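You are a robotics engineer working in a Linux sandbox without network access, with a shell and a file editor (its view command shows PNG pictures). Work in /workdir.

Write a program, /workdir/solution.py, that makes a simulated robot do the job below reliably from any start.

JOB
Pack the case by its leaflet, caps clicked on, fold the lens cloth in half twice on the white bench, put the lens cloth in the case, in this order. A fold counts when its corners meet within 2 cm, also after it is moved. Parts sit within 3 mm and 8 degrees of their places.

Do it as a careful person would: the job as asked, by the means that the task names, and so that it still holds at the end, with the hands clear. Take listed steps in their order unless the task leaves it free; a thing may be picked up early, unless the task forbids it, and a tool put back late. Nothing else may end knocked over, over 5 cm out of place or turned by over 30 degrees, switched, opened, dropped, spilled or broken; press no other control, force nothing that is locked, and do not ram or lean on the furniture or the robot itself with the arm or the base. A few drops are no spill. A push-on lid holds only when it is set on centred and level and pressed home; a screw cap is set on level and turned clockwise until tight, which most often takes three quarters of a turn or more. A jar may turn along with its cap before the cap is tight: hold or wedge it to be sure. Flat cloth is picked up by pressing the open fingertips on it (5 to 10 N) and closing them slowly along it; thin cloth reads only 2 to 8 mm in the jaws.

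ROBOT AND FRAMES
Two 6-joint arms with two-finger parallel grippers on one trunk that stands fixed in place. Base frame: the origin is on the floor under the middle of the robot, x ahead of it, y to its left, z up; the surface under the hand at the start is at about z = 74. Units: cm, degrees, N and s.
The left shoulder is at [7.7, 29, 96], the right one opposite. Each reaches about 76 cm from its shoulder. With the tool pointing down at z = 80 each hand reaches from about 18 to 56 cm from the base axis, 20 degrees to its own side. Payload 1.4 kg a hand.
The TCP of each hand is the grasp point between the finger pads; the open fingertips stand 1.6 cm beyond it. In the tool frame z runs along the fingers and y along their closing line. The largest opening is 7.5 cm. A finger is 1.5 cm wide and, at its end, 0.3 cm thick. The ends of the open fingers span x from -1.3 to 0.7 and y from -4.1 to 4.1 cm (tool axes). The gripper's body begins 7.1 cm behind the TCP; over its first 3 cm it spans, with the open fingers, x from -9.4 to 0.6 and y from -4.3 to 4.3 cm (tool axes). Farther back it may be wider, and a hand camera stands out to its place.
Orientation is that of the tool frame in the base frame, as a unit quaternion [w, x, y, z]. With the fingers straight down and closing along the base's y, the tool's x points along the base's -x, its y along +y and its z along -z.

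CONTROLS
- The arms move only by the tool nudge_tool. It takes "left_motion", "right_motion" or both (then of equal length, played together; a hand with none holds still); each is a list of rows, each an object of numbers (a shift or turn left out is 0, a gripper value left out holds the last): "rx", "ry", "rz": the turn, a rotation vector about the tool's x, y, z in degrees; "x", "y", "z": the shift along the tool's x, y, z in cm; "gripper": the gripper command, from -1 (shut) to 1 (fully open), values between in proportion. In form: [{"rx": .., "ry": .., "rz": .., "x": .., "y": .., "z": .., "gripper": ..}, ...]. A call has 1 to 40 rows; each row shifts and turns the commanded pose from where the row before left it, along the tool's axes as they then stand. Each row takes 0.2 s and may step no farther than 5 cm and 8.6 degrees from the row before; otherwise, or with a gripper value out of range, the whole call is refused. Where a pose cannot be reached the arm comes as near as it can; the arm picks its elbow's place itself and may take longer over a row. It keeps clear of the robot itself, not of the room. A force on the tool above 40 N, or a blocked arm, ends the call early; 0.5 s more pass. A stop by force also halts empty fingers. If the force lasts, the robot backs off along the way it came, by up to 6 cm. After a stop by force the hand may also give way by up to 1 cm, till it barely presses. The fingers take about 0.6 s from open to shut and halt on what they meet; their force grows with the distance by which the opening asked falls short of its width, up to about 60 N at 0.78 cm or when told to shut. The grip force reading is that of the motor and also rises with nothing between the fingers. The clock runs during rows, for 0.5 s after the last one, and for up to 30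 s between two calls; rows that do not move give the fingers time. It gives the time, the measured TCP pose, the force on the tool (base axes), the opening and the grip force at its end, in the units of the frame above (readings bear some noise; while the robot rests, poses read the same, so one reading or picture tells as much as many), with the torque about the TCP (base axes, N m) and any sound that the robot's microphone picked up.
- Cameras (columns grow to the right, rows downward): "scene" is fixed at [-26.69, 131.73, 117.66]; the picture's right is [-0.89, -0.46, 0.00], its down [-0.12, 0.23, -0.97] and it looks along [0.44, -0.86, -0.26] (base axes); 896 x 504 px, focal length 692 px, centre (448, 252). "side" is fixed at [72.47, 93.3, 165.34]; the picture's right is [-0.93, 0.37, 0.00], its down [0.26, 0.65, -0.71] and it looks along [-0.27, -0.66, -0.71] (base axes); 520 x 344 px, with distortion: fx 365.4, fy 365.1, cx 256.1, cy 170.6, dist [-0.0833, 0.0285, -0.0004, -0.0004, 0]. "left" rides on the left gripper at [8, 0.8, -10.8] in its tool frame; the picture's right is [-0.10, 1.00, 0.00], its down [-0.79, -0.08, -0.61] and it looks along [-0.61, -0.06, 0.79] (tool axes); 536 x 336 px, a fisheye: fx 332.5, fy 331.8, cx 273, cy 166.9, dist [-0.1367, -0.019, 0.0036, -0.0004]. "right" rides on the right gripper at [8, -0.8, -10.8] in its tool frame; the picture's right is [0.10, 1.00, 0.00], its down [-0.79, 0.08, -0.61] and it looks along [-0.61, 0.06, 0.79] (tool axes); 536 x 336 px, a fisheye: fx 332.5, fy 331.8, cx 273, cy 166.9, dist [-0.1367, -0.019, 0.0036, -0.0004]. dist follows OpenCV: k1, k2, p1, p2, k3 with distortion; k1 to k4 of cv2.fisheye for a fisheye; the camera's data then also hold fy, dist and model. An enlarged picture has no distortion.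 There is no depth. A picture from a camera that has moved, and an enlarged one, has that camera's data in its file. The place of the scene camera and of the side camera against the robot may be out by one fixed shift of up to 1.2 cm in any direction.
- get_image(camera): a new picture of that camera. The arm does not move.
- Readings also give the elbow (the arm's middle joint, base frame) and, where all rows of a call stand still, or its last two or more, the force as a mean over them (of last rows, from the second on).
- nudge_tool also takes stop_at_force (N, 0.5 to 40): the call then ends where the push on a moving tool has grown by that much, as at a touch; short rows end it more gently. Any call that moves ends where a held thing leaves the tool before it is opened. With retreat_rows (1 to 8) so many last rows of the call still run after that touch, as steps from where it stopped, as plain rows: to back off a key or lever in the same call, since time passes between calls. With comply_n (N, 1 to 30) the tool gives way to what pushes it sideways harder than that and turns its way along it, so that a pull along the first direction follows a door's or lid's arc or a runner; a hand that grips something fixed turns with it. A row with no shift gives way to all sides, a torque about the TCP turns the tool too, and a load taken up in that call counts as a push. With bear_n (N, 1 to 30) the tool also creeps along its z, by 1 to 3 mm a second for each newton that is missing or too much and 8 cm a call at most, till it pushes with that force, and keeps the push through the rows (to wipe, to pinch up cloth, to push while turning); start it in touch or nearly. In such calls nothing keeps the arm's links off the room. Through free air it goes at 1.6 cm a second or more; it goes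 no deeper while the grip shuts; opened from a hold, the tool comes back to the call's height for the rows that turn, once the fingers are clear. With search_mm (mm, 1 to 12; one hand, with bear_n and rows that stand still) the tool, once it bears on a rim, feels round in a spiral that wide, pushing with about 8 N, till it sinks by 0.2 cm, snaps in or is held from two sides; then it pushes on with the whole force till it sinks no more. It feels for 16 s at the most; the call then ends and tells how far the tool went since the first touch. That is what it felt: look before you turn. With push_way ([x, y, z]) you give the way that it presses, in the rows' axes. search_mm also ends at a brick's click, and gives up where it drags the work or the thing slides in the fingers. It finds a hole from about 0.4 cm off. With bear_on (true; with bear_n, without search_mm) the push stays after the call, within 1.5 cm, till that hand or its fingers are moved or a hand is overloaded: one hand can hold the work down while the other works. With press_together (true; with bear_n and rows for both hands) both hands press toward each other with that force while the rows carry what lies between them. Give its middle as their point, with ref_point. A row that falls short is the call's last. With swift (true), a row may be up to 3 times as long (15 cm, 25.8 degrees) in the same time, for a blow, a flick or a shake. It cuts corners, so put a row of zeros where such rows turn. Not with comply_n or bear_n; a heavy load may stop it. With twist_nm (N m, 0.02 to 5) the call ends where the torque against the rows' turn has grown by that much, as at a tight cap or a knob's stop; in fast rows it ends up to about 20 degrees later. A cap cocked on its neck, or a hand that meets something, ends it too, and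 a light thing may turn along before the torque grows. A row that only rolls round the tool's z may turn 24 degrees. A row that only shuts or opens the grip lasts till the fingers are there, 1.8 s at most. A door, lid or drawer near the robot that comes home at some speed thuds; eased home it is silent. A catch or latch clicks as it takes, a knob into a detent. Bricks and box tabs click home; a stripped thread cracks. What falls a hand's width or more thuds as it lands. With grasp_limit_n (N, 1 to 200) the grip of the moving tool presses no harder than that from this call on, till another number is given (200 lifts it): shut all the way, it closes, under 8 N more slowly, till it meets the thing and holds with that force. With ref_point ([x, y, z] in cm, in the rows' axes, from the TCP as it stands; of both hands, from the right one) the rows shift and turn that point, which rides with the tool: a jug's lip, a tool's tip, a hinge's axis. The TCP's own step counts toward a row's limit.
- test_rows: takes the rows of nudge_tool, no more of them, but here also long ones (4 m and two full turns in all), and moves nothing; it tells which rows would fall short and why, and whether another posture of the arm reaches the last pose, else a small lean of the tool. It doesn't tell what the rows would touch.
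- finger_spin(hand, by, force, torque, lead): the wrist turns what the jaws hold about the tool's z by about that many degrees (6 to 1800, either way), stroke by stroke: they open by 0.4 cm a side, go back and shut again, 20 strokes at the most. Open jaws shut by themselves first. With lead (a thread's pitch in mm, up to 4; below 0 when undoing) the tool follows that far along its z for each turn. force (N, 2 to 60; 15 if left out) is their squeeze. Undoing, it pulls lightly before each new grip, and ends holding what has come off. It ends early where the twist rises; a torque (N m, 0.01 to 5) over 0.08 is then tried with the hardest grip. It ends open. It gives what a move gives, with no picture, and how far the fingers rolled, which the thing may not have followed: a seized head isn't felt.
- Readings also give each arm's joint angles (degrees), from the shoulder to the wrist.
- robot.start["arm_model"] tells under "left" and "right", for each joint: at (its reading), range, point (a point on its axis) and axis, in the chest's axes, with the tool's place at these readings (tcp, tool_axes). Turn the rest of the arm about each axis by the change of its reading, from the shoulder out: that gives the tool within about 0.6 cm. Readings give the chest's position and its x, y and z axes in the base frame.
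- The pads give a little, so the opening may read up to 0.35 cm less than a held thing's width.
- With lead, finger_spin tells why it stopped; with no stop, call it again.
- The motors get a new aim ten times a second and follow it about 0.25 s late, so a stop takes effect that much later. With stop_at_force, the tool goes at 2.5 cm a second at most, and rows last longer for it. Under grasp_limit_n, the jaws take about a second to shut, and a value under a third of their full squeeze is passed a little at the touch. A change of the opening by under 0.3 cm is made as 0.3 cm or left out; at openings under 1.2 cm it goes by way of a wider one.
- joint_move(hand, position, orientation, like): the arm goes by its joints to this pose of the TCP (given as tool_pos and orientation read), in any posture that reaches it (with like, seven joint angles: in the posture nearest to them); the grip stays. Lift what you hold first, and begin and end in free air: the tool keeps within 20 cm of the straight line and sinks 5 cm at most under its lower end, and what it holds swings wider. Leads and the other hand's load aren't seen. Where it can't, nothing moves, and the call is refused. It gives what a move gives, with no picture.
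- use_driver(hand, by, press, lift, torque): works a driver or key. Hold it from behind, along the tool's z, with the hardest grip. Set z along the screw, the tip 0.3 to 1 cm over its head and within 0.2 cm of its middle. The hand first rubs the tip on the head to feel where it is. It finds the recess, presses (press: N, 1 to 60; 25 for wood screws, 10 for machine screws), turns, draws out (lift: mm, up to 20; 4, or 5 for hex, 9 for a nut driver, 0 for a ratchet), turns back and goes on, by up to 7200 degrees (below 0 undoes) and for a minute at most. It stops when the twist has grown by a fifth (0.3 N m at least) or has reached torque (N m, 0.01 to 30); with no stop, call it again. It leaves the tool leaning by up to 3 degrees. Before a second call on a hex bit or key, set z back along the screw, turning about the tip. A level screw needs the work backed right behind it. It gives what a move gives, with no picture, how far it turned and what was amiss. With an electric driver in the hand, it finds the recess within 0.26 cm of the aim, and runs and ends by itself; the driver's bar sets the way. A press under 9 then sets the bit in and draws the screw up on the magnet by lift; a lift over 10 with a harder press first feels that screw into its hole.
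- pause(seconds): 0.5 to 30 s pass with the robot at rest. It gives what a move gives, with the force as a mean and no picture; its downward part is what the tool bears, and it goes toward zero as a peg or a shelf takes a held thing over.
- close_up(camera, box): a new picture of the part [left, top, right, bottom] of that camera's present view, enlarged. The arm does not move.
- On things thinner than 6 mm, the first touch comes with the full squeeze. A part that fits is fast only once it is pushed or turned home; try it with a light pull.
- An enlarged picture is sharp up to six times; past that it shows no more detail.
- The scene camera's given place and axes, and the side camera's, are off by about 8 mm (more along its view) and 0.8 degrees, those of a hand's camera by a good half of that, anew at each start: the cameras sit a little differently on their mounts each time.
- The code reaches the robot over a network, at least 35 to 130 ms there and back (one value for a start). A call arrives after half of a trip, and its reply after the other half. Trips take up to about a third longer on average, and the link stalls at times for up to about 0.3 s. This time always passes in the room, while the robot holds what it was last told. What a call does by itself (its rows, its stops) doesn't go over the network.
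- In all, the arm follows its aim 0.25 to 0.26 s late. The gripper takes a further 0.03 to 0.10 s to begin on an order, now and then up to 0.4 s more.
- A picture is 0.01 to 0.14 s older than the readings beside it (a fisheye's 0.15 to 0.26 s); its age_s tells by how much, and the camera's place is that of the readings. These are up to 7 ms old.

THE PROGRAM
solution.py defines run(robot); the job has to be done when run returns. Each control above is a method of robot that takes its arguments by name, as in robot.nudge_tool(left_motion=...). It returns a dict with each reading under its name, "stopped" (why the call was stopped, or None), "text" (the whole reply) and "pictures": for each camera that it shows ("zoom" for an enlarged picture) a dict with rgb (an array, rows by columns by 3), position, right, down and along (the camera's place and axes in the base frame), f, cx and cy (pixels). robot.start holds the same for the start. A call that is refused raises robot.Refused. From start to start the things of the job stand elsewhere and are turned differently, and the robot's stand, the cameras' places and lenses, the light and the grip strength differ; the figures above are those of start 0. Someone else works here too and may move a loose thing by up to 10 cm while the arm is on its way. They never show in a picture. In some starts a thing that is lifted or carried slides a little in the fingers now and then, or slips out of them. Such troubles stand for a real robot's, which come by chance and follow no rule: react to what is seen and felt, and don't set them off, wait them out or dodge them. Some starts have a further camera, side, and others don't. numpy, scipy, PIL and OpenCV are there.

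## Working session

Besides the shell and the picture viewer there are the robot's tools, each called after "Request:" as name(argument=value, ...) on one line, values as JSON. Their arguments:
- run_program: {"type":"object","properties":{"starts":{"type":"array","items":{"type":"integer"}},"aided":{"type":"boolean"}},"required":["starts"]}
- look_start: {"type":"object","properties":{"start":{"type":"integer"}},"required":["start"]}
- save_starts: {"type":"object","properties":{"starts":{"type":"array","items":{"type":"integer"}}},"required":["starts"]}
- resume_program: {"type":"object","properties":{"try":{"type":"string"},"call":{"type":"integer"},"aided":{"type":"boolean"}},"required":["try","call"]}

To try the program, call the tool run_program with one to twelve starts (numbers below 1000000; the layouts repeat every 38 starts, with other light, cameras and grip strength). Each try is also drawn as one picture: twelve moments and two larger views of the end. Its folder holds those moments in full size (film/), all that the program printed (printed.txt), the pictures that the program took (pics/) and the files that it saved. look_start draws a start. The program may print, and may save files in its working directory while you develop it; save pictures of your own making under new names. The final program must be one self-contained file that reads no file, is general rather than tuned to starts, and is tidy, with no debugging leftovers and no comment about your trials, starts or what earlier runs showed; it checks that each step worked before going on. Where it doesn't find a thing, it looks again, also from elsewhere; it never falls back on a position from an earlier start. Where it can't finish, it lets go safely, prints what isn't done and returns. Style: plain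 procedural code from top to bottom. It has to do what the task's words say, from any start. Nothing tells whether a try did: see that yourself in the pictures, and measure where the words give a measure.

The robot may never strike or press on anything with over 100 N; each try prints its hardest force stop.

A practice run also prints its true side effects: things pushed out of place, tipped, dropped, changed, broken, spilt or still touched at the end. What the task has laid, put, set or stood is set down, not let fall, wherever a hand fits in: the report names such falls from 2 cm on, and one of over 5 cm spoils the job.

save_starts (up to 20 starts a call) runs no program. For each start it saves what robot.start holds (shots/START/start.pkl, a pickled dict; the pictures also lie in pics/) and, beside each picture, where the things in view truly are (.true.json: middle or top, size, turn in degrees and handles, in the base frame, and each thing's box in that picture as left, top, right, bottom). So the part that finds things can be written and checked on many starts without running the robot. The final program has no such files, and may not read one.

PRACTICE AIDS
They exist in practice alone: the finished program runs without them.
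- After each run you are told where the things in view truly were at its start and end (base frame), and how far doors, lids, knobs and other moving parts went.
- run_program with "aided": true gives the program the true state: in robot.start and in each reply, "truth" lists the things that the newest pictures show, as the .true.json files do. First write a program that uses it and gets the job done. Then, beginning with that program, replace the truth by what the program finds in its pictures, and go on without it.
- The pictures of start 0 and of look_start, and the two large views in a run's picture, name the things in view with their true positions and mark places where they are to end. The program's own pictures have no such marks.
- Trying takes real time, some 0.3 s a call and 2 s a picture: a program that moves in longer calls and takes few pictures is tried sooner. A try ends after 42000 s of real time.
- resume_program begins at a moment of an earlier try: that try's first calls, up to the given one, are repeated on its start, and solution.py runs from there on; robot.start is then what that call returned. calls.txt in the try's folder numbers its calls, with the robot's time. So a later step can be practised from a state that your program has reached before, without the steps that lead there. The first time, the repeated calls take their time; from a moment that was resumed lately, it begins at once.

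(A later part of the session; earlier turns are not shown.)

```bash
cd /workdir/dev; cat b.sh; cat zf.py; cat v.py; wc -l p*.py
```

```text
#!/bin/bash
cd /workdir/dev; ./mk.sh p1.py p2.py p3.py p4.py p5.py p6.py p7.py p8.py p9.py dbg.py cx.py rx.py y0.py y4.py z1.py "$@"

def lg(tag):
    r=tc()
    if r is None: return
    a=FR['u'];u,v,z=r[:,:2]@a,r[:,:2]@[-a[1],a[0]],r[:,2]
    log('LG',tag,*np.round([(u[1]+u[2]-u[0]-u[3])/2,(v[1]+v[2]-v[0]-v[3])/2,u[1]-u[2],v[1]-v[2],u[0]-u[3],v[0]-v[3],z[1]-z[3],z[2]-z[3],norm(r[:,None]-r[None]).max(),u[3]-FR['o']@a,fingertips('left')[2]-FR.get('z0',74)],2))
_note6=note
def note(tag):
    if tag=='borne2': FR['z0']=fingertips('left')[2]
    if type(tag)==tuple and tag[0]=='stage' and tag[1]=='PACKET': lg('free')
    _note6(tag)
def smooth_hem(laid, axes):
    unpinch(laid, 2, 1.5)
    follow({hand: [shift(z=z) @ tool_now(hand) for z in (.7, 1.4, 2.3, 3.5)] for hand in laid}, 3.5)
    note('free2')
    stroke(laid, axes, 3, 0, .8);lg('first')
    T=laid['left'];p=(T@TIP)[:2,3];z0=FR['z0']
    at=lambda back,z: tool(np.r_[p-back*axes[0]+ASIDE*axes[1],z0+z],*heading(T))@inv(TIP)
    for k in range(4):
        glide('left',at(7.5,3),1.5,CW);settle('left',at(7.5,H0),within=(.3,.3,.25,2,2,3))
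        glide('left',at(2.5,H1),.4);lg('c%d'%k)
        glide('left',at(2.5,3),1)
    stroke({'left':T},axes,2.6,0,.8);lg('second')
ZOOM=();H0,H1,CW,ASIDE=1.3,0,1.2,0

S=[4218+l for l in (7,9,11,16,22,26,28,31,33,34,37,4)]
V=[dict(H0=1.3,H1=0),dict(H0=.7,H1=.2),dict(H0=.4,H1=-.3)]
VAR={s:V[i%3] for i,s in enumerate(S)}
   207 p1.py
   256 p2.py
   300 p3.py
   295 p3_v13.py
   313 p4.py
    87 p5.py
   359 p6.py
   117 p7.py
   114 p7_v4.py
   128 p7_v5.py
   114 p7_v6.py
   559 p8.py
   180 p8_old.py
   366 p8_sfold.py
   505 p8_v10.py
   505 p8_v11.py
   510 p8_v12.py
   529 p8_v13.py
   532 p8_v14.py
   534 p8_v15.py
   545 p8_v16.py
   551 p8_v17.py
   313 p8_v2.py
   318 p8_v3.py
   352 p8_v4.py
   407 p8_v5.py
   441 p8_v6.py
   438 p8_v7.py
   465 p8_v8.py
   512 p8_v9.py
    66 p9.py
    17 pa.py
    13 pf.py
    16 pg.py
    13 ph.py
    10 pk.py
    10 pl.py
     6 pn.py
    13 ps.py
    17 pv.py
    17 pw.py
 11050 total
```

```bash
cd /workdir/dev; cat p8.py
```

```text
# ---------------------------------------------------------------- handling the cloth

TIP = shift(.7, 0, 1.6)     # the corner of the fingertips that meets the bench
LEANS = np.array([(turn, pitch, roll) for turn in range(-36, 37, 12) for pitch in (-15, -5, 5, 15, 25, 35, 40, 45)
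                  for roll in range(-45, 61, 15)], float)
UPRIGHT = LEANS[(LEANS[:, 2] == 0) & (LEANS[:, 1] > 0)]
# First fold: how far from the cloth's side and past its middle each hand pinches, and its roll in laying down.
INSET, PAST, ROLL = {'left': .65, 'right': 1.2}, {'left': .07, 'right': -.13}, {'left': 15, 'right': 45}
SKEW = -2                   # degrees by which these pinches are turned, against the shear between the halves
GIRTH = np.array([8, 8, 8, 8, 6, 5, 4.5, 4.5, 4.5, 4.5])    # radii of an arm, from the shoulder to the hand
LOOSE, SQUARE, STRICT = (25, 50, 45), (16, 50, 45), (10, 30, 12)       # leeways of a lean
NO_WAY = 50                 # the cost of what cannot be done
# Ways of the fingertips: distance to the side on which the cloth comes to lie, and height.
HOVER = np.array([(0, 0), (0, 7)])
LAY = np.array([(20, 14.5), (19, 12.2), (14, 10.3), (9, 7), (5, 3.5), (0, 1.2)])
SWING = .8                  # degrees by which the line of the hands turns for each cm of laying down
PULLS = (13, 17, 21)        # how far the strip may be drawn in as its near end is lifted
# How far a scooped corner comes to lie beyond the fingertips, ahead and to the left. A thin hold has more cloth in it.
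HEM = {'thick': np.array([2.7, .45]), 'thin': np.array([3.1, .25])}
RUN = 4.7                   # the length over which the top layer is brushed
EDGE = {'left': 2.9, 'right': 1.1}      # how far from the strip's sides the hands scoop


def leaning(points, yaw, leans):
    """Tool poses with the fingertips at the points, for each lean (turn, pitch and roll) from the yaw."""
    turn, pitch, roll = np.reshape(leans, (-1, 3)).T
    R = Rotation.from_euler('ZXY', np.c_[yaw + turn, roll, 180 - pitch], degrees=True).as_matrix()
    poses = np.tile(np.eye(4), np.shape(points)[:-1] + (len(R), 1, 1))
    poses[..., :3, :3], poses[..., :3, 3] = R, np.asarray(points)[..., None, :] - R @ TIP[:3, 3]
    return poses


def way_points(places, line, way):
    """The points of a way that ends at each of the places, coming from the left of the line."""
    xy = np.reshape(places, (-1, 1, 2)) + way[:, :1] * direction(line + 90)
    return np.dstack([xy, np.broadcast_to(BENCH + way[:, 1], xy.shape[:2])])


def lean_costs(hand, points, yaw, leans, liked=(0, 15, 0), fence=(0, np.inf), leeway=LOOSE):
    """What each lean costs at each point; much if out of reach, in the way of things, or beyond the fence.

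    The fence keeps the hands apart. It is given by its bearing and its distance from the fingertips.
    """
    hull = few_hand_points(5) - TIP[:3, 3]
    cloud = hull[hull[:, 2] < -3] @ leaning(np.zeros(3), yaw, leans)[:, :3, :3].transpose(0, 2, 1)
    room = joint_room(hand, leaning(points, yaw, leans))
    free = (room > -8) & ((cloud[..., :2] @ direction(fence[0])).max(1) < fence[1])
    index = np.nonzero(free)
    cloud = points[index[:-1]][:, None] + cloud[index[-1]]
    free[index] = (on_map(W['floor'], cloud) < cloud[..., 2] - 1).all(1)
    return (3 * np.exp(-np.maximum(room, -8) / 3) + NO_WAY * (room < 0) + 9 * NO_WAY * ~free
            + (((leans - liked) / leeway) ** 2).sum(1))


def line_ends(middles, line, span):
    """Place, yaw and fence of each hand on a line: far apart both face along it, close together they face each other."""
    left, right = (middles + s * span / 2 * direction(line) for s in (1, -1))
    if span > 20:
        return {'right': (right, line, (line, 7.5)), 'left': (left, line, (line + 180, span - 9))}
    return {'right': (right, line, (line, 3.5)), 'left': (left, line + 180, (line + 180, 2.4))}


def skeleton(hand, poses):
    """Middles of balls, with the radii in GIRTH, that fill the arm at each of the poses."""
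    q = np.radians(joints_for(hand, poses))
    out = np.c_[direction(-SIDE[hand] * np.degrees(q[:, 0])), np.zeros(len(q))]
    angles = np.c_[q[:, 1], q[:, 1] + q[:, 2] - np.pi / 2, q[:, 1] + q[:, 2]][:, [0, 0, 0, 1, 2, 2, 2, 2], None]
    links = np.array([8.8, 8.8, 8.8, 6, 6.1, 6.1, 6.1, 6.1])[:, None] * (np.sin(angles) * out[:, None] + np.cos(angles) * [0, 0, 1])
    arm = [6, 30 * SIDE[hand], 96] + 2 * out[:, None] + np.cumsum(links, 1)
    return np.hstack([arm, placed_points(poses, np.array([(-4.4, 0, -16.6), (-4.4, 0, -11)]))])


def lean_pair(point, line, span, liked, leeway=LOOSE):
    """The cost and the poses of the best leans for both hands around a point, with the arms clear of each other."""
    costs, poses, balls = [], [], []
    for hand, (place, yaw, fence) in line_ends(point[:2], line, span).items():
        cost = lean_costs(hand, np.r_[place, point[2]][None], yaw, LEANS, liked[hand], fence, leeway)[0]
        good = cost.argsort()[:60]
        costs.append(cost[good])
        poses.append(leaning(np.r_[place, point[2]], yaw, LEANS[good]))
        balls.append(skeleton(hand, poses[-1]))
    gaps = (norm(balls[0][:, None, :, None] - balls[1][:, None]) - GIRTH[:, None] - GIRTH).min((2, 3))
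    cost = costs[0][:, None] + costs[1] + np.exp(np.minimum(4 - gaps, 6))
    i, j = np.unravel_index(cost.argmin(), cost.shape)
    note(('gap', gaps[i, j]))
    return cost[i, j], {'right': poses[0][i], 'left': poses[1][j]}


def both_cost(middles, line, span, way):
    """For each middle the cost of having both hands upright on the line, at the heights of the way."""
    return sum(lean_costs(hand, way_points(places, line, way), yaw, UPRIGHT, fence=fence, leeway=SQUARE).mean(1).min(-1)
               for hand, (places, yaw, fence) in line_ends(middles, line, span).items())


def lay_cost(end, line, span):
    """The cost of drawing the hanging cloth down till the fingertips are around the end."""
    liked, way = {hand: (0, 20, ROLL[hand]) for hand in SIDE}, LAY[[0, 3, -1]]
    return np.mean([lean_pair(point, line + SWING * aside, span, liked, LOOSE if aside else STRICT)[0]
                    for point, aside in zip(way_points(end, line, way)[0], way[:, 0])])


def flip_costs(middles, line, width, length, pull):
    """For each middle of a strip, the cost of laying its near end on its far end."""
    ahead, span = direction(line - 90), width - sum(EDGE.values())
    starts = middles - (length / 2 - 3) * ahead
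    room = (middles - pull * ahead)[:, 0] - abs(ahead[1]) * width / 2 - W['front']
    return (both_cost(starts - ahead, line, span, HOVER) + both_cost(starts - (pull - 8) * ahead, line, span, np.array([(0, 13)]))
            + both_cost(starts + (length - 1 - pull) * ahead, line, span, HOVER) + room / 15 + NO_WAY * (room < 2) + (pull - 13) / 2)


def free_places(line, width, length, step=2.0):
    """Middles at which such a rectangle lies on the bench, clear of all things."""
    middles = grid_points(np.arange(W['front'] + 6, 62, step), np.arange(-40, 40, step))[:, :2]
    ground = spots((middles[:, None], line, width, length), *grid_points(*[np.linspace(-1, 1, 15)] * 2).T[:2])
    return middles[((on_map(W['floor'], ground) == BENCH) & (ground[..., 0] > W['front'])).all(1)]


def cheapest(options, what):
    """The rest of the option whose first entry, its cost, is the lowest."""
    best = min(options, key=lambda option: option[0], default=[np.inf])
    note(('cost', what, round(best[0], 1)))
    if best[0] > NO_WAY / 3:
        raise Trouble('there is no way to ' + what)
    return best[1:]


def fingertips(hand):
    return (tool_now(hand) @ TIP)[:3, 3]


def gather(hands, widths, steps=np.zeros(3)):
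    """Closes the fingers through the widths while each hand's command is shifted by the steps.

    A fold that slips between the fingers stops the robot; then the rest is sent anew.
    """
    steps = np.broadcast_to(steps, (len(widths), 3))
    angles = {hand: np.array([joints_for(hand, shift(*step) @ W['command'][hand]) for step in steps]) for hand in hands}
    rows = np.arange(len(widths))
    for _ in range(4):
        if send({hand: q[rows] for hand, q in angles.items()}, widths[rows]):
            break
        done = abs(widths - max(map(opening, hands))).argmin()
        rows = np.r_[done, done:len(widths)]


def bear_down(hand, force):
    for _ in range(3):
        height = fingertips(hand)[2]
        if press(hand, TIP, force) and height - fingertips(hand)[2] < .6:
            break


def land(hand, down, width, force, start=(0, 0, .8)):
    """Presses the open fingertips on the cloth at the pose, coming straight from a start that is given from there."""
    glide(hand, shift(*start) @ down, 1.5, width)
    settle(hand, shift(*start) @ down, within=(.15, .15, .4, .7, .7, 3))
    glide(hand, shift(z=-.2) @ down, .4)
    bear_down(hand, force)


def pinch(hands, width, sweep=(0, 0)):
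    """Closes the fingers along the cloth on which they press; gives the hands that have not got it.

    With a sweep the hands move that way meanwhile, so that the finger on that side stays where it is.
    The press is eased before the fingers shut, or cloth would jam under them.
    """
    W['squeeze'].update(dict.fromkeys(hands, 200))
    widths = np.arange(width, 1.25, -.35 if any(sweep) else -.2)
    gather(hands, widths, np.c_[np.outer((width - widths) / 2 + 1.3, sweep), (widths - width) / 20])
    for hand in hands:
        press(hand, TIP, 1.5)
    gather(hands, np.zeros(2))
    for hand in hands:
        press(hand, TIP, 0)
        if opening(hand) > .6 and any(sweep):       # a layer is caught under a fingertip
            note(('aim', 'jam', hand, opening(hand)))
            glide(hand, shift(z=.5) @ tool_now(hand), .2, opening(hand) + .35)
            gather([hand], np.zeros(3))
            note(('aim', 'jam', hand, opening(hand)))
    return [hand for hand in hands if opening(hand) < .08]


def scoop(downs, inward, width, tilt):
    """Gathers all layers at an edge of the cloth: one finger sweeps in over the bench while the other stays on the cloth.

    The hands lean onto the sweeping finger by the tilt.
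    """
    for hand, down in downs.items():
        tip = (down @ TIP)[:3, 3]
        land(hand, pose(rot(tilt * np.r_[inward[1], -inward[0], 0]), tip) @ shift(*-tip) @ down, width, 6)
    note('landed2')
    return pinch(downs, width, inward)


def glide_all(ends):
    follow(paths_to({hand: tool_now(hand) for hand in ends}, ends, 1))


def lift(hands, height):
    glide_all({hand: shift(z=height) @ tool_now(hand) for hand in hands})


def unpinch(hands, width, height=6):
    """Opens the fingers and lifts them off."""
    widths = np.minimum(np.arange(1.3, width + 1, .6), width)
    follow({hand: [tool_now(hand)] * len(widths) for hand in hands}, widths)
    lift(hands, height)


def slide(piece, goal, goal_line):
    """Draws the cloth over the bench under both fingertips, till its middle lies at the goal."""
    middle, line, width, length = piece
    steps = np.linspace(0, 1, 3 + int(max(norm(goal - middle), abs(goal_line - line) / 3) / 1.5))
    frames = np.array([pose(rot([0, 0, line - 90 + k * (goal_line - line)]), [*(middle + k * (goal - middle)), BENCH])
                       for k in steps])
    options = []
    for x, y, _ in grid_points(np.array([-1, 0, 1]) * (length / 2 - 5), np.array([-1, 0, 1]) * (width / 2 - 5.5)):
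        way = apply(frames[-1], [x, y, 0]) - apply(frames[0], [x, y, 0])
        lead = unit(way) @ (apply(frames[0], [x, y, 0]) - frames[0][:3, 3])
        for hand in SIDE:
            for yaw in range(-180, 180, 30):
                for pitch in (5, 20, 35):
                    poses = frames @ tool([x, y, 0], yaw, pitch) @ inv(TIP)
                    room, cloud = joint_room(hand, poses).min(), placed_points(poses, few_hand_points(6))
                    if room > 2 and (on_map(W['floor'], cloud) < cloud[..., 2] + 1).all():
                        options.append((-norm(way) - lead + pitch / 10 + 20 / room, hand, poses))
    hand, poses = cheapest(options, 'slide the cloth into reach')
    use(hand)
    travel(hand, shift(z=2) @ poses[0], 6)
    settle(hand, shift(z=.6) @ poses[0], within=(.5, .5, .4, .6, .6, 5))
    follow({hand: [poses[0]] * 8 + list(poses)}, bear_n=3)
    lag = (poses[-1] @ TIP)[:2, 3] - fingertips(hand)[:2]       # the soft wrist stays behind by about as much each time
    follow({hand: path_to(tool_now(hand), shift(*unit(lag) * min(norm(lag), 2)) @ poses[-1], least=8)}, bear_n=3)
    note(('aim', 'slide', hand, piece, goal, goal_line, (poses[0] @ TIP)[:2, 3] - middle, lag, (poses[-1] @ TIP)[:2, 3] - fingertips(hand)[:2]))
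    glide(hand, shift(z=4) @ tool_now(hand), 1.5)


def flat_costs(middles, line, width, length):
    """For each middle of the flat cloth, the cost of folding it there; it must not hang over the bench's edge."""
    room = middles[..., 0] - abs(direction(line)) @ [width, length] / 2 - W['front']
    return both_cost(middles, line, width - sum(INSET.values()), HOVER) + np.exp(-room / 1.2) / 2


def bring_near(piece, effort):
    """Slides the flat cloth to where both hands reach the ends of its midline, if that is worth the effort."""
    middle, line, width, length = piece
    options = [(flat_costs(*piece)[0] - effort, middle, line)]
    for goal_line in range(70, 111, 10):
        middles = free_places(goal_line, width - 1, length - 1, 1.5)
        gap = middles[:, 1] - abs(direction(goal_line)) @ [length, width] / 2 - W['scene']['case'][1, 3] - CASE_HALF[1]
        cost = flat_costs(middles, goal_line, width, length) + norm(middles - middle) / 40 + np.exp(-gap / 1.5)
        options += [(c + abs(goal_line - line) / 100, m, goal_line) for c, m in zip(cost, middles)]
    goal, goal_line = cheapest(options, 'reach the cloth with both hands')
    note(('aim', 'near', piece, goal, goal_line, W['front']))
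    if goal is not middle:
        slide(piece, goal, goal_line)
    return goal is not middle


# ---------------------------------------------------------------- folding

def pose_to_see(hand, down, places):
    """The pose nearest to a hover over down at which the hand's camera shows most of the ground around the places."""
    view, wrist = W['open view'][hand], shift(-4.4, 0, -24)
    around = np.vstack([grid_points([x - 1.6, x + 1.6], [y - 1.6, y + 1.6]) for x, y in places])
    options = []
    for tilt, height, _ in grid_points(np.arange(0, 36, 5), np.arange(7, 20)):
        T = shift(z=height) @ down @ wrist @ twist([0, 0, 0, 0, tilt, 0]) @ inv(wrist)
        cloud = apply(T, hand_points(4))
        if (T @ TIP)[2, 3] > BENCH + 5.5 and (cloud[:, 2] > on_map(W['floor'], cloud) + 1.5).all():
            hidden = ~usable(view, project(view, apply(view['tool'] @ inv(T), around)))
            options.append((hidden.sum() + tilt / 25 + height / 15 + np.maximum(1 - joint_room(hand, T), 0), T))
    return cheapest(options, 'look at the cloth')[0]


def upright_lean(hand, place, yaw, fence):
    return UPRIGHT[lean_costs(hand, way_points(place, 0, HOVER), yaw, UPRIGHT, fence=fence, leeway=SQUARE)[0].sum(0).argmin()]
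< truncated lines 278-283 >
...)
    glide(hand, shift(z=4) @ down)
    return view


def aim_between(hand, down, piece):
    """Moves the pose for a pinch at the hand's side of the flat cloth till it is midway between the two corners."""
    line, place, out = piece[1], (down @ TIP)[:2, 3], direction(piece[1]) * SIDE[hand]
    corners, side, ahead = spots(piece, [1, -1], SIDE[hand]), spots(piece, 0, SIDE[hand]), direction(line - 90)
    view = view_from_above(hand, down, corners)
    seen = [see_corner(view, corner, bearing(corner - piece[0])) for corner in corners]
    edge = see_edge(view, side - 2.5 * ahead, 5 * ahead, -out)
    moves = [found - corner for found, corner in zip(seen, corners) if found is not None]
    note(('aim', hand, *seen, edge))
    if edge is None and not moves:
        raise Trouble('the cloth is not where it was')
    if len(moves) == 2 and abs((moves[0] - moves[1]) @ ahead) > 2:      # one of them does not lie flat
        moves = [min(moves, key=lambda move: abs(move @ ahead))]
    moved = np.mean(moves or [np.zeros(2)], 0)
    outward = (moved @ out if edge is None else -edge) - INSET[hand]
    return shift(*side - place + (moved @ ahead + PAST[hand]) * ahead + outward * out) @ down


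def move_line(point, line, span, liked, leeway=LOOSE, width=None):
    """Brings the fingertips of both hands together onto a line around a point; with a width they open on the way."""
    for _ in range(3):
        left, right = fingertips('left'), fingertips('right')
        start, start_line, ways = (left + right) / 2, bearing(left - right), {hand: [tool_now(hand)] for hand in SIDE}
        for k in np.linspace(0, 1, 2 + int(max(norm(point - start) / 6, abs(line - start_line) / 15)))[1:]:
            poses = lean_pair(start + k * (point - start), start_line + k * (line - start_line), span, liked, leeway)[1]
            for hand, way in paths_to({hand: way[-1] for hand, way in ways.items()}, poses, .4 if width else 1.5, 4).items():
                ways[hand] += way
        widths = width and np.minimum(opening('left') + .7 * np.arange(2, len(ways['left']) + 1), width)
        done = follow({hand: way[1:] for hand, way in ways.items()}, widths)
        if min(map(opening, SIDE)) < .06:
            raise Trouble('the cloth slipped from the fingers')
        if done:
            return poses
    raise Trouble('the hands met something')


def plan_strip(piece):
    """Where the fingertips end the first fold, and on what line, so that both hands reach the strip for the second."""
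    middle, line, width, length = piece
    span, options = width - sum(INSET.values()), []
    for margin in (1.7, .8):
        W['floor'] = floor_map(margin)
        for goal_line in range(-20, 31, 10):
            middles, left = free_places(goal_line, width + 2 * margin, length / 2 + 3, 1.5), direction(goal_line + 90)
            ends = middles - (length / 4 - 2.3) * left
            cost = np.min([np.mean([flip_costs(middles + astray * left, goal_line + 90, length / 2, width, pull)
                                    for astray in (0, 1.5 * margin)], 0) for pull in PULLS], 0) + norm(middles - middle) / 100
            for i in (cost + both_cost(ends, goal_line, span, LAY[-1:]) / 10).argsort()[:12]:
                options.append(((cost[i] + lay_cost(ends[i], goal_line, span)) / 5 + abs(goal_line) / 500, ends[i], goal_line))
        if any(option[0] < 3 for option in options):
            break
    return cheapest(options, 'lay down the folded cloth')


def fold_first(piece):
    """Lifts the cloth by both ends of its midline, so that the halves hang together, and draws it down as a strip."""
    middle, line, width, length = piece
    goal, goal_line = plan_strip(piece)
    W['floor'] = floor_map(.8)
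    leans, downs = {}, {}
    park('left')
    for hand, (place, yaw, fence) in line_ends(middle, line, width - sum(INSET.values())).items():
        leans[hand] = upright_lean(hand, place, yaw, fence)
        downs[hand] = aim_between(hand, leaning(np.r_[place, BENCH], yaw + SKEW, leans[hand])[0], piece)
    note(('fold', goal, goal_line, *leans.values()))
    empty = list(downs)
    for gape in (4.2, 4.6, 5.2):
        for hand in empty:
            land(hand, downs[hand], gape, 8)
        pinch(empty, gape)
        lift(empty, 1.5)
        empty = [hand for hand in SIDE if opening(hand) < .08]
        if not empty:
            break
        note(('aim', 'again', empty))
        lift(empty, 2)
    else:
        raise Trouble('the hands did not get the cloth')
    note('pinched')
    left, right = fingertips('left'), fingertips('right')
    span, rolled = norm(left - right) - .3, {hand: (0, leans[hand][1], ROLL[hand]) for hand in SIDE}
    lift(SIDE, 2)
    move_line((left + right) / 2 + [0, 0, 15.5], bearing(left - right), span, leans)
    for k, point in enumerate(way_points(goal, goal_line, LAY)[0]):
        move_line(point, goal_line + SWING * LAY[k, 0], span, *((leans,) if k < 1 else (rolled,) if k < 4 else (rolled, STRICT)))
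    unpinch(SIDE, 3.5)
    note('rel')
    park_both()
    return goal + (length / 4 - 2.3) * direction(goal_line + 90), goal_line + 90, length / 2, width


def scoop_end(piece):
    """Scoops up both layers of the strip's near end. Gives the leans, and how far from the side the left hand holds."""
    _, line, width, _ = piece
    axes = direction(line + np.array([-90, 0]))
    ends = line_ends(spots(piece, -1, 0) + [.85, (EDGE['right'] - EDGE['left']) / 2] @ axes, line, width - sum(EDGE.values()))
    leans, corners, empty = {hand: upright_lean(hand, *end) for hand, end in ends.items()}, {}, list(ends)
    note(('aim', 'leans', *leans.values()))
    park('left')
    for _ in range(4):
        downs = {}
        for hand in empty:
            corner, down = spots(piece, -1, SIDE[hand]), leaning(np.r_[ends[hand][0], BENCH], ends[hand][1], leans[hand])[0]
            seen = see_corner(view_from_above(hand, down, [corner]), corner, line + 90 - 45 * SIDE[hand])
            note(('aim', hand, corner, seen))
            corners[hand] = corner if seen is None else seen
            downs[hand] = shift(*corners[hand] - corner) @ down
        empty = scoop(downs, axes[0], 5.9, 4)
        note('shut2')
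        if not empty:
            inset, holds = (corners['left'] - fingertips('left')[:2]) @ axes[1], {hand: tool_now(hand) for hand in SIDE}
            glide_all({hand: shift(*.9 * axes[0], 4) @ T for hand, T in holds.items()})
            left_behind = cloth_share(look('left'), corners['left'] + [1.2, -1.5] @ axes, .8)
            note(('aim', 'behind', round(left_behind, 2)))
            note('lifted2')
            empty = [hand for hand in SIDE if opening(hand) < .08 or hand == 'left' and left_behind > .4]
            if not empty:
                return leans, inset
            glide_all({hand: shift(*-axes[0] * (hand in empty), .5) @ T for hand, T in holds.items()})
        unpinch(empty, 3)
    raise Trouble('the hands do not get both layers of the cloth')


def stroke(laid, axes, back, run, height):
    """Sets the fingers down back from each pose and opens the front one over the hem while the other holds the cloth.

    They come down from the height over the length of the run, and on the way they brush the top layer forward.
    """
    skim, start = rot(-4 * np.r_[axes[1], 0]), np.r_[-run * axes[0], height]
    for hand, T in laid.items():
        place = np.r_[(T @ TIP)[:2, 3] - back * axes[0], BENCH]
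        down = pose(skim @ tool(place, *heading(T))[:3, :3], place) @ inv(TIP)
        glide(hand, shift(*start[:2], 5) @ down, 1.5, 1.2)
        land(hand, down, 1.2, 4, start)
    note('borne2')
    widths = np.arange(1.6, 7.3, .4)
    gather(laid, widths, np.outer((widths - 1.2) / 2 + 1, skim[:, :2] @ axes[0]))
    lift(laid, 7)
    note('stroked2')


def smooth_hem(laid, axes):
    """Lets go of the rolled hem and unrolls it; at the loose corners the top layer is then brushed up to the next."""
    unpinch(laid, 2, 1.5)
    follow({hand: [shift(z=z) @ tool_now(hand) for z in (.7, 1.4, 2.3, 3.5)] for hand in laid}, 3.5)
    note('free2')
    stroke(laid, axes, 3, 0, .8)
    stroke({'left': laid['left']}, axes, 2.3, RUN, 1.7)


def fold_second(piece):
    """Lays the strip's near end on its far end and strokes it flat."""
    middle, line, width, length = piece
    axes = direction(line + np.array([-90, 0]))
    pull = cheapest([(flip_costs(middle[None], line, width, length, pull)[0] / 5, pull) for pull in PULLS], 'fold the strip')[0]
    leans, inset = scoop_end(piece)
    start, across = (fingertips('left') + fingertips('right'))[:2] / 2, (fingertips('left') - fingertips('right'))[:2]
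    span, turn, hem = norm(across) - .2, 0, HEM['thin' if opening('left') < .32 else 'thick']
    for along, z in (6.1 - pull, 13), (9.1 - pull, 10.5):
        move_line(np.r_[start + along * axes[0], BENCH + z], bearing(across), span, leans)
    note('way2')
    far = spots(piece, 1, 1) + [-pull, 2.4] @ axes
    for along, aside, z in (-5, 1.5, 5), (-2.5, 1.5, 2.7), (0, .5, 1.8), (0, 0, .8):
        end = far + ([along, aside - inset] - hem) @ axes - span / 2 * direction(line + turn)
        poses = move_line(np.r_[end, BENCH + z], line + turn, span, leans, STRICT)
        seen = see_corner(look('left'), far, line - 45) if aside else None
        note(('aim', 'far', far, seen, round(inset, 1)))
        far = far if seen is None else seen
        other = see_corner(look('right'), far - width * axes[1], line - 135, height=1.2) if aside and not along else None
        turn = turn if other is None else np.clip(bearing(far - other) - line, -6, 6)
    for hand, T in poses.items():
        settle(hand, T @ TIP, TIP, (.15, .15, .3, 4, 4, 8), 4)
    note('laid2')
    smooth_hem(poses, axes)
    note('rel2')
    park('right')
    W['active'] = 'left'
    return far - [length / 4, width / 2] @ axes, line, width, length / 2


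# ---------------------------------------------------------------- bringing the folded cloth into the case

NIP = 2.5       # how far from the closed corner the fingertips pinch
TRAIL = 10.0    # how far behind the fingertips lies the point about which the dragged cloth turns
LANE = -21.0    # the x, in the case's frame, along which it passes the case


def drag_way(place, course, reach):
    """Points of the fingertips and courses that draw the cloth along the front of the case and slantwise into the bay.

    The cloth's middle is reach behind the fingertips.
    """
    case = W['scene']['case']
    slant = direction(45)
    pivot = apply(inv(case), np.r_[place - TRAIL * direction(course), BENCH])[:2]
    stations = [(LANE, min(pivot[1] - 8, CASE_HALF[1] + 12)), BAY_MIDDLE + LANE * slant / slant[0],
                BAY_MIDDLE - (TRAIL - reach + .8) * slant]
    stations = stations[2 if pivot[1] - pivot[0] < BAY_MIDDLE[1] + 4 else 1 if pivot[1] < CASE_HALF[1] + 14 else 0:]
    pivots, courses = [pivot], [course - bearing(case[:, 0])]
    for station in stations:
        turn = (bearing(station - pivots[-1]) - courses[-1] + 180) % 360 - 180
        swing, run = 1 + int(abs(turn) / 9), 1 + int(norm(station - pivots[-1]) / 2)
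        pivots += [pivots[-1]] * swing + list(np.linspace(pivots[-1], station, run + 1)[1:])
        courses += list(courses[-1] + turn * np.minimum(np.arange(1, swing + run + 1) / swing, 1))
    xy = np.array(pivots) + TRAIL * direction(np.array(courses))
    outside = (abs(xy) - CASE_HALF).max(1)
    heights = np.interp(outside, [4, 8], [CASE_RIM + 1.5, 1.6])
    return apply(case, np.c_[xy, heights]), np.array(courses) + bearing(case[:, 0])


def plan_drag(points, courses):
    """The hand, its pose for the pinch and its poses along as much of the way as is best done with one hold."""
    holds = []
    for hand in SIDE:
        for flip in (0, 180):
            along = np.array([lean_costs(hand, p[None], c + flip, LEANS, (0, 20, 0))[0] for p, c in zip(points, courses)])
            take = np.array([lean_costs(hand, way_points(p[:2], 0, HOVER), c + flip, UPRIGHT, (0, 20, 0))[0].mean(0)
                             for p, c in zip(points, courses)]) + (UPRIGHT[:, 0] / 12) ** 2 + 9 * (points[:, 2:] > BENCH + 2)
            holds.append((hand, flip, along, take))
    rest = np.zeros(len(points))
    for i in range(len(points) - 2, -1, -1):
        options = [(2 + take[i].min() + np.maximum.accumulate(along[i:].min(1))[1:] + rest[i + 1:], hand, flip, along, take)
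                   for hand, flip, along, take in holds]
        cost, hand, flip, along, take = min(options, key=lambda option: option[0].min())
        rest[i] = cost.min()
    cheapest([(rest[0] - 4,)], 'bring the cloth to the case')
    poses = [leaning(p, c + flip, LEANS[k])[0] for p, c, k in zip(points[:cost.argmin() + 2], courses, along.argmin(1))]
    return hand, leaning(np.r_[points[0, :2], BENCH], courses[0] + flip, UPRIGHT[take[0].argmin()])[0], poses


def drag(hand, down, poses):
    """Pinches the cloth at the pose down and draws it through the poses, as far as it stays in the fingers."""
    land(hand, down, 6, 5)
    if pinch([hand], 6):
        return
    note('nipped')
    way = sum((path_to(A, B, 1.5, 5) for A, B in zip([tool_now(hand)] + poses, poses)), [])
    for i in range(0, len(way), 12):
        if not follow({hand: way[i:i + 12]}) or opening(hand) < .08:
            return
        note('dragged')
    glide(hand, shift(z=BENCH + 1.2 - fingertips(hand)[2]) @ tool_now(hand), .6)


def stow(piece, course):
    """Draws the folded cloth by its closed corner, which points along the course, till it is seen in the bay."""
    for _ in range(7):
        middle, line, width, length = piece
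        reach = np.hypot(width, length) / 2 - NIP
        place = middle + reach * direction(course)
        points, courses = drag_way(place, course, reach)
        hand, down, poses = plan_drag(points, courses)
        note(('drag', hand, place, course, heading(down), len(poses), len(points)))
        use(hand)
        travel(hand, shift(z=7) @ down, 6)
        corner = place + NIP * direction(course)
        seen = see_corner(look(hand), corner, course, 4, .7)
        drag(hand, down if seen is None else shift(*seen - corner) @ down, poses[1:])
        course = courses[norm(points[:, :2] - fingertips(hand)[:2]).argmin()]
        piece = fingertips(hand)[:2] - reach * direction(course), course + 45, width, length
        unpinch([hand], 4.5)
        note('left')
        piece = rectangle(see_cloth(hand, piece), course + 45)
        course = piece[1] - 45
        note(('aim', 'bay', apply(inv(W['scene']['case']), [*piece[0], BENCH])[:2] - BAY_MIDDLE, piece[1:]))
        if max(piece[2:]) > 1.5 * max(width, length):
            raise Trouble('the cloth has come unfolded')
        if (abs(apply(inv(W['scene']['case']), [*piece[0], BENCH])[:2] - BAY_MIDDLE) < 3).all():
            return
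    raise Trouble('the cloth does not get into the bay')
```

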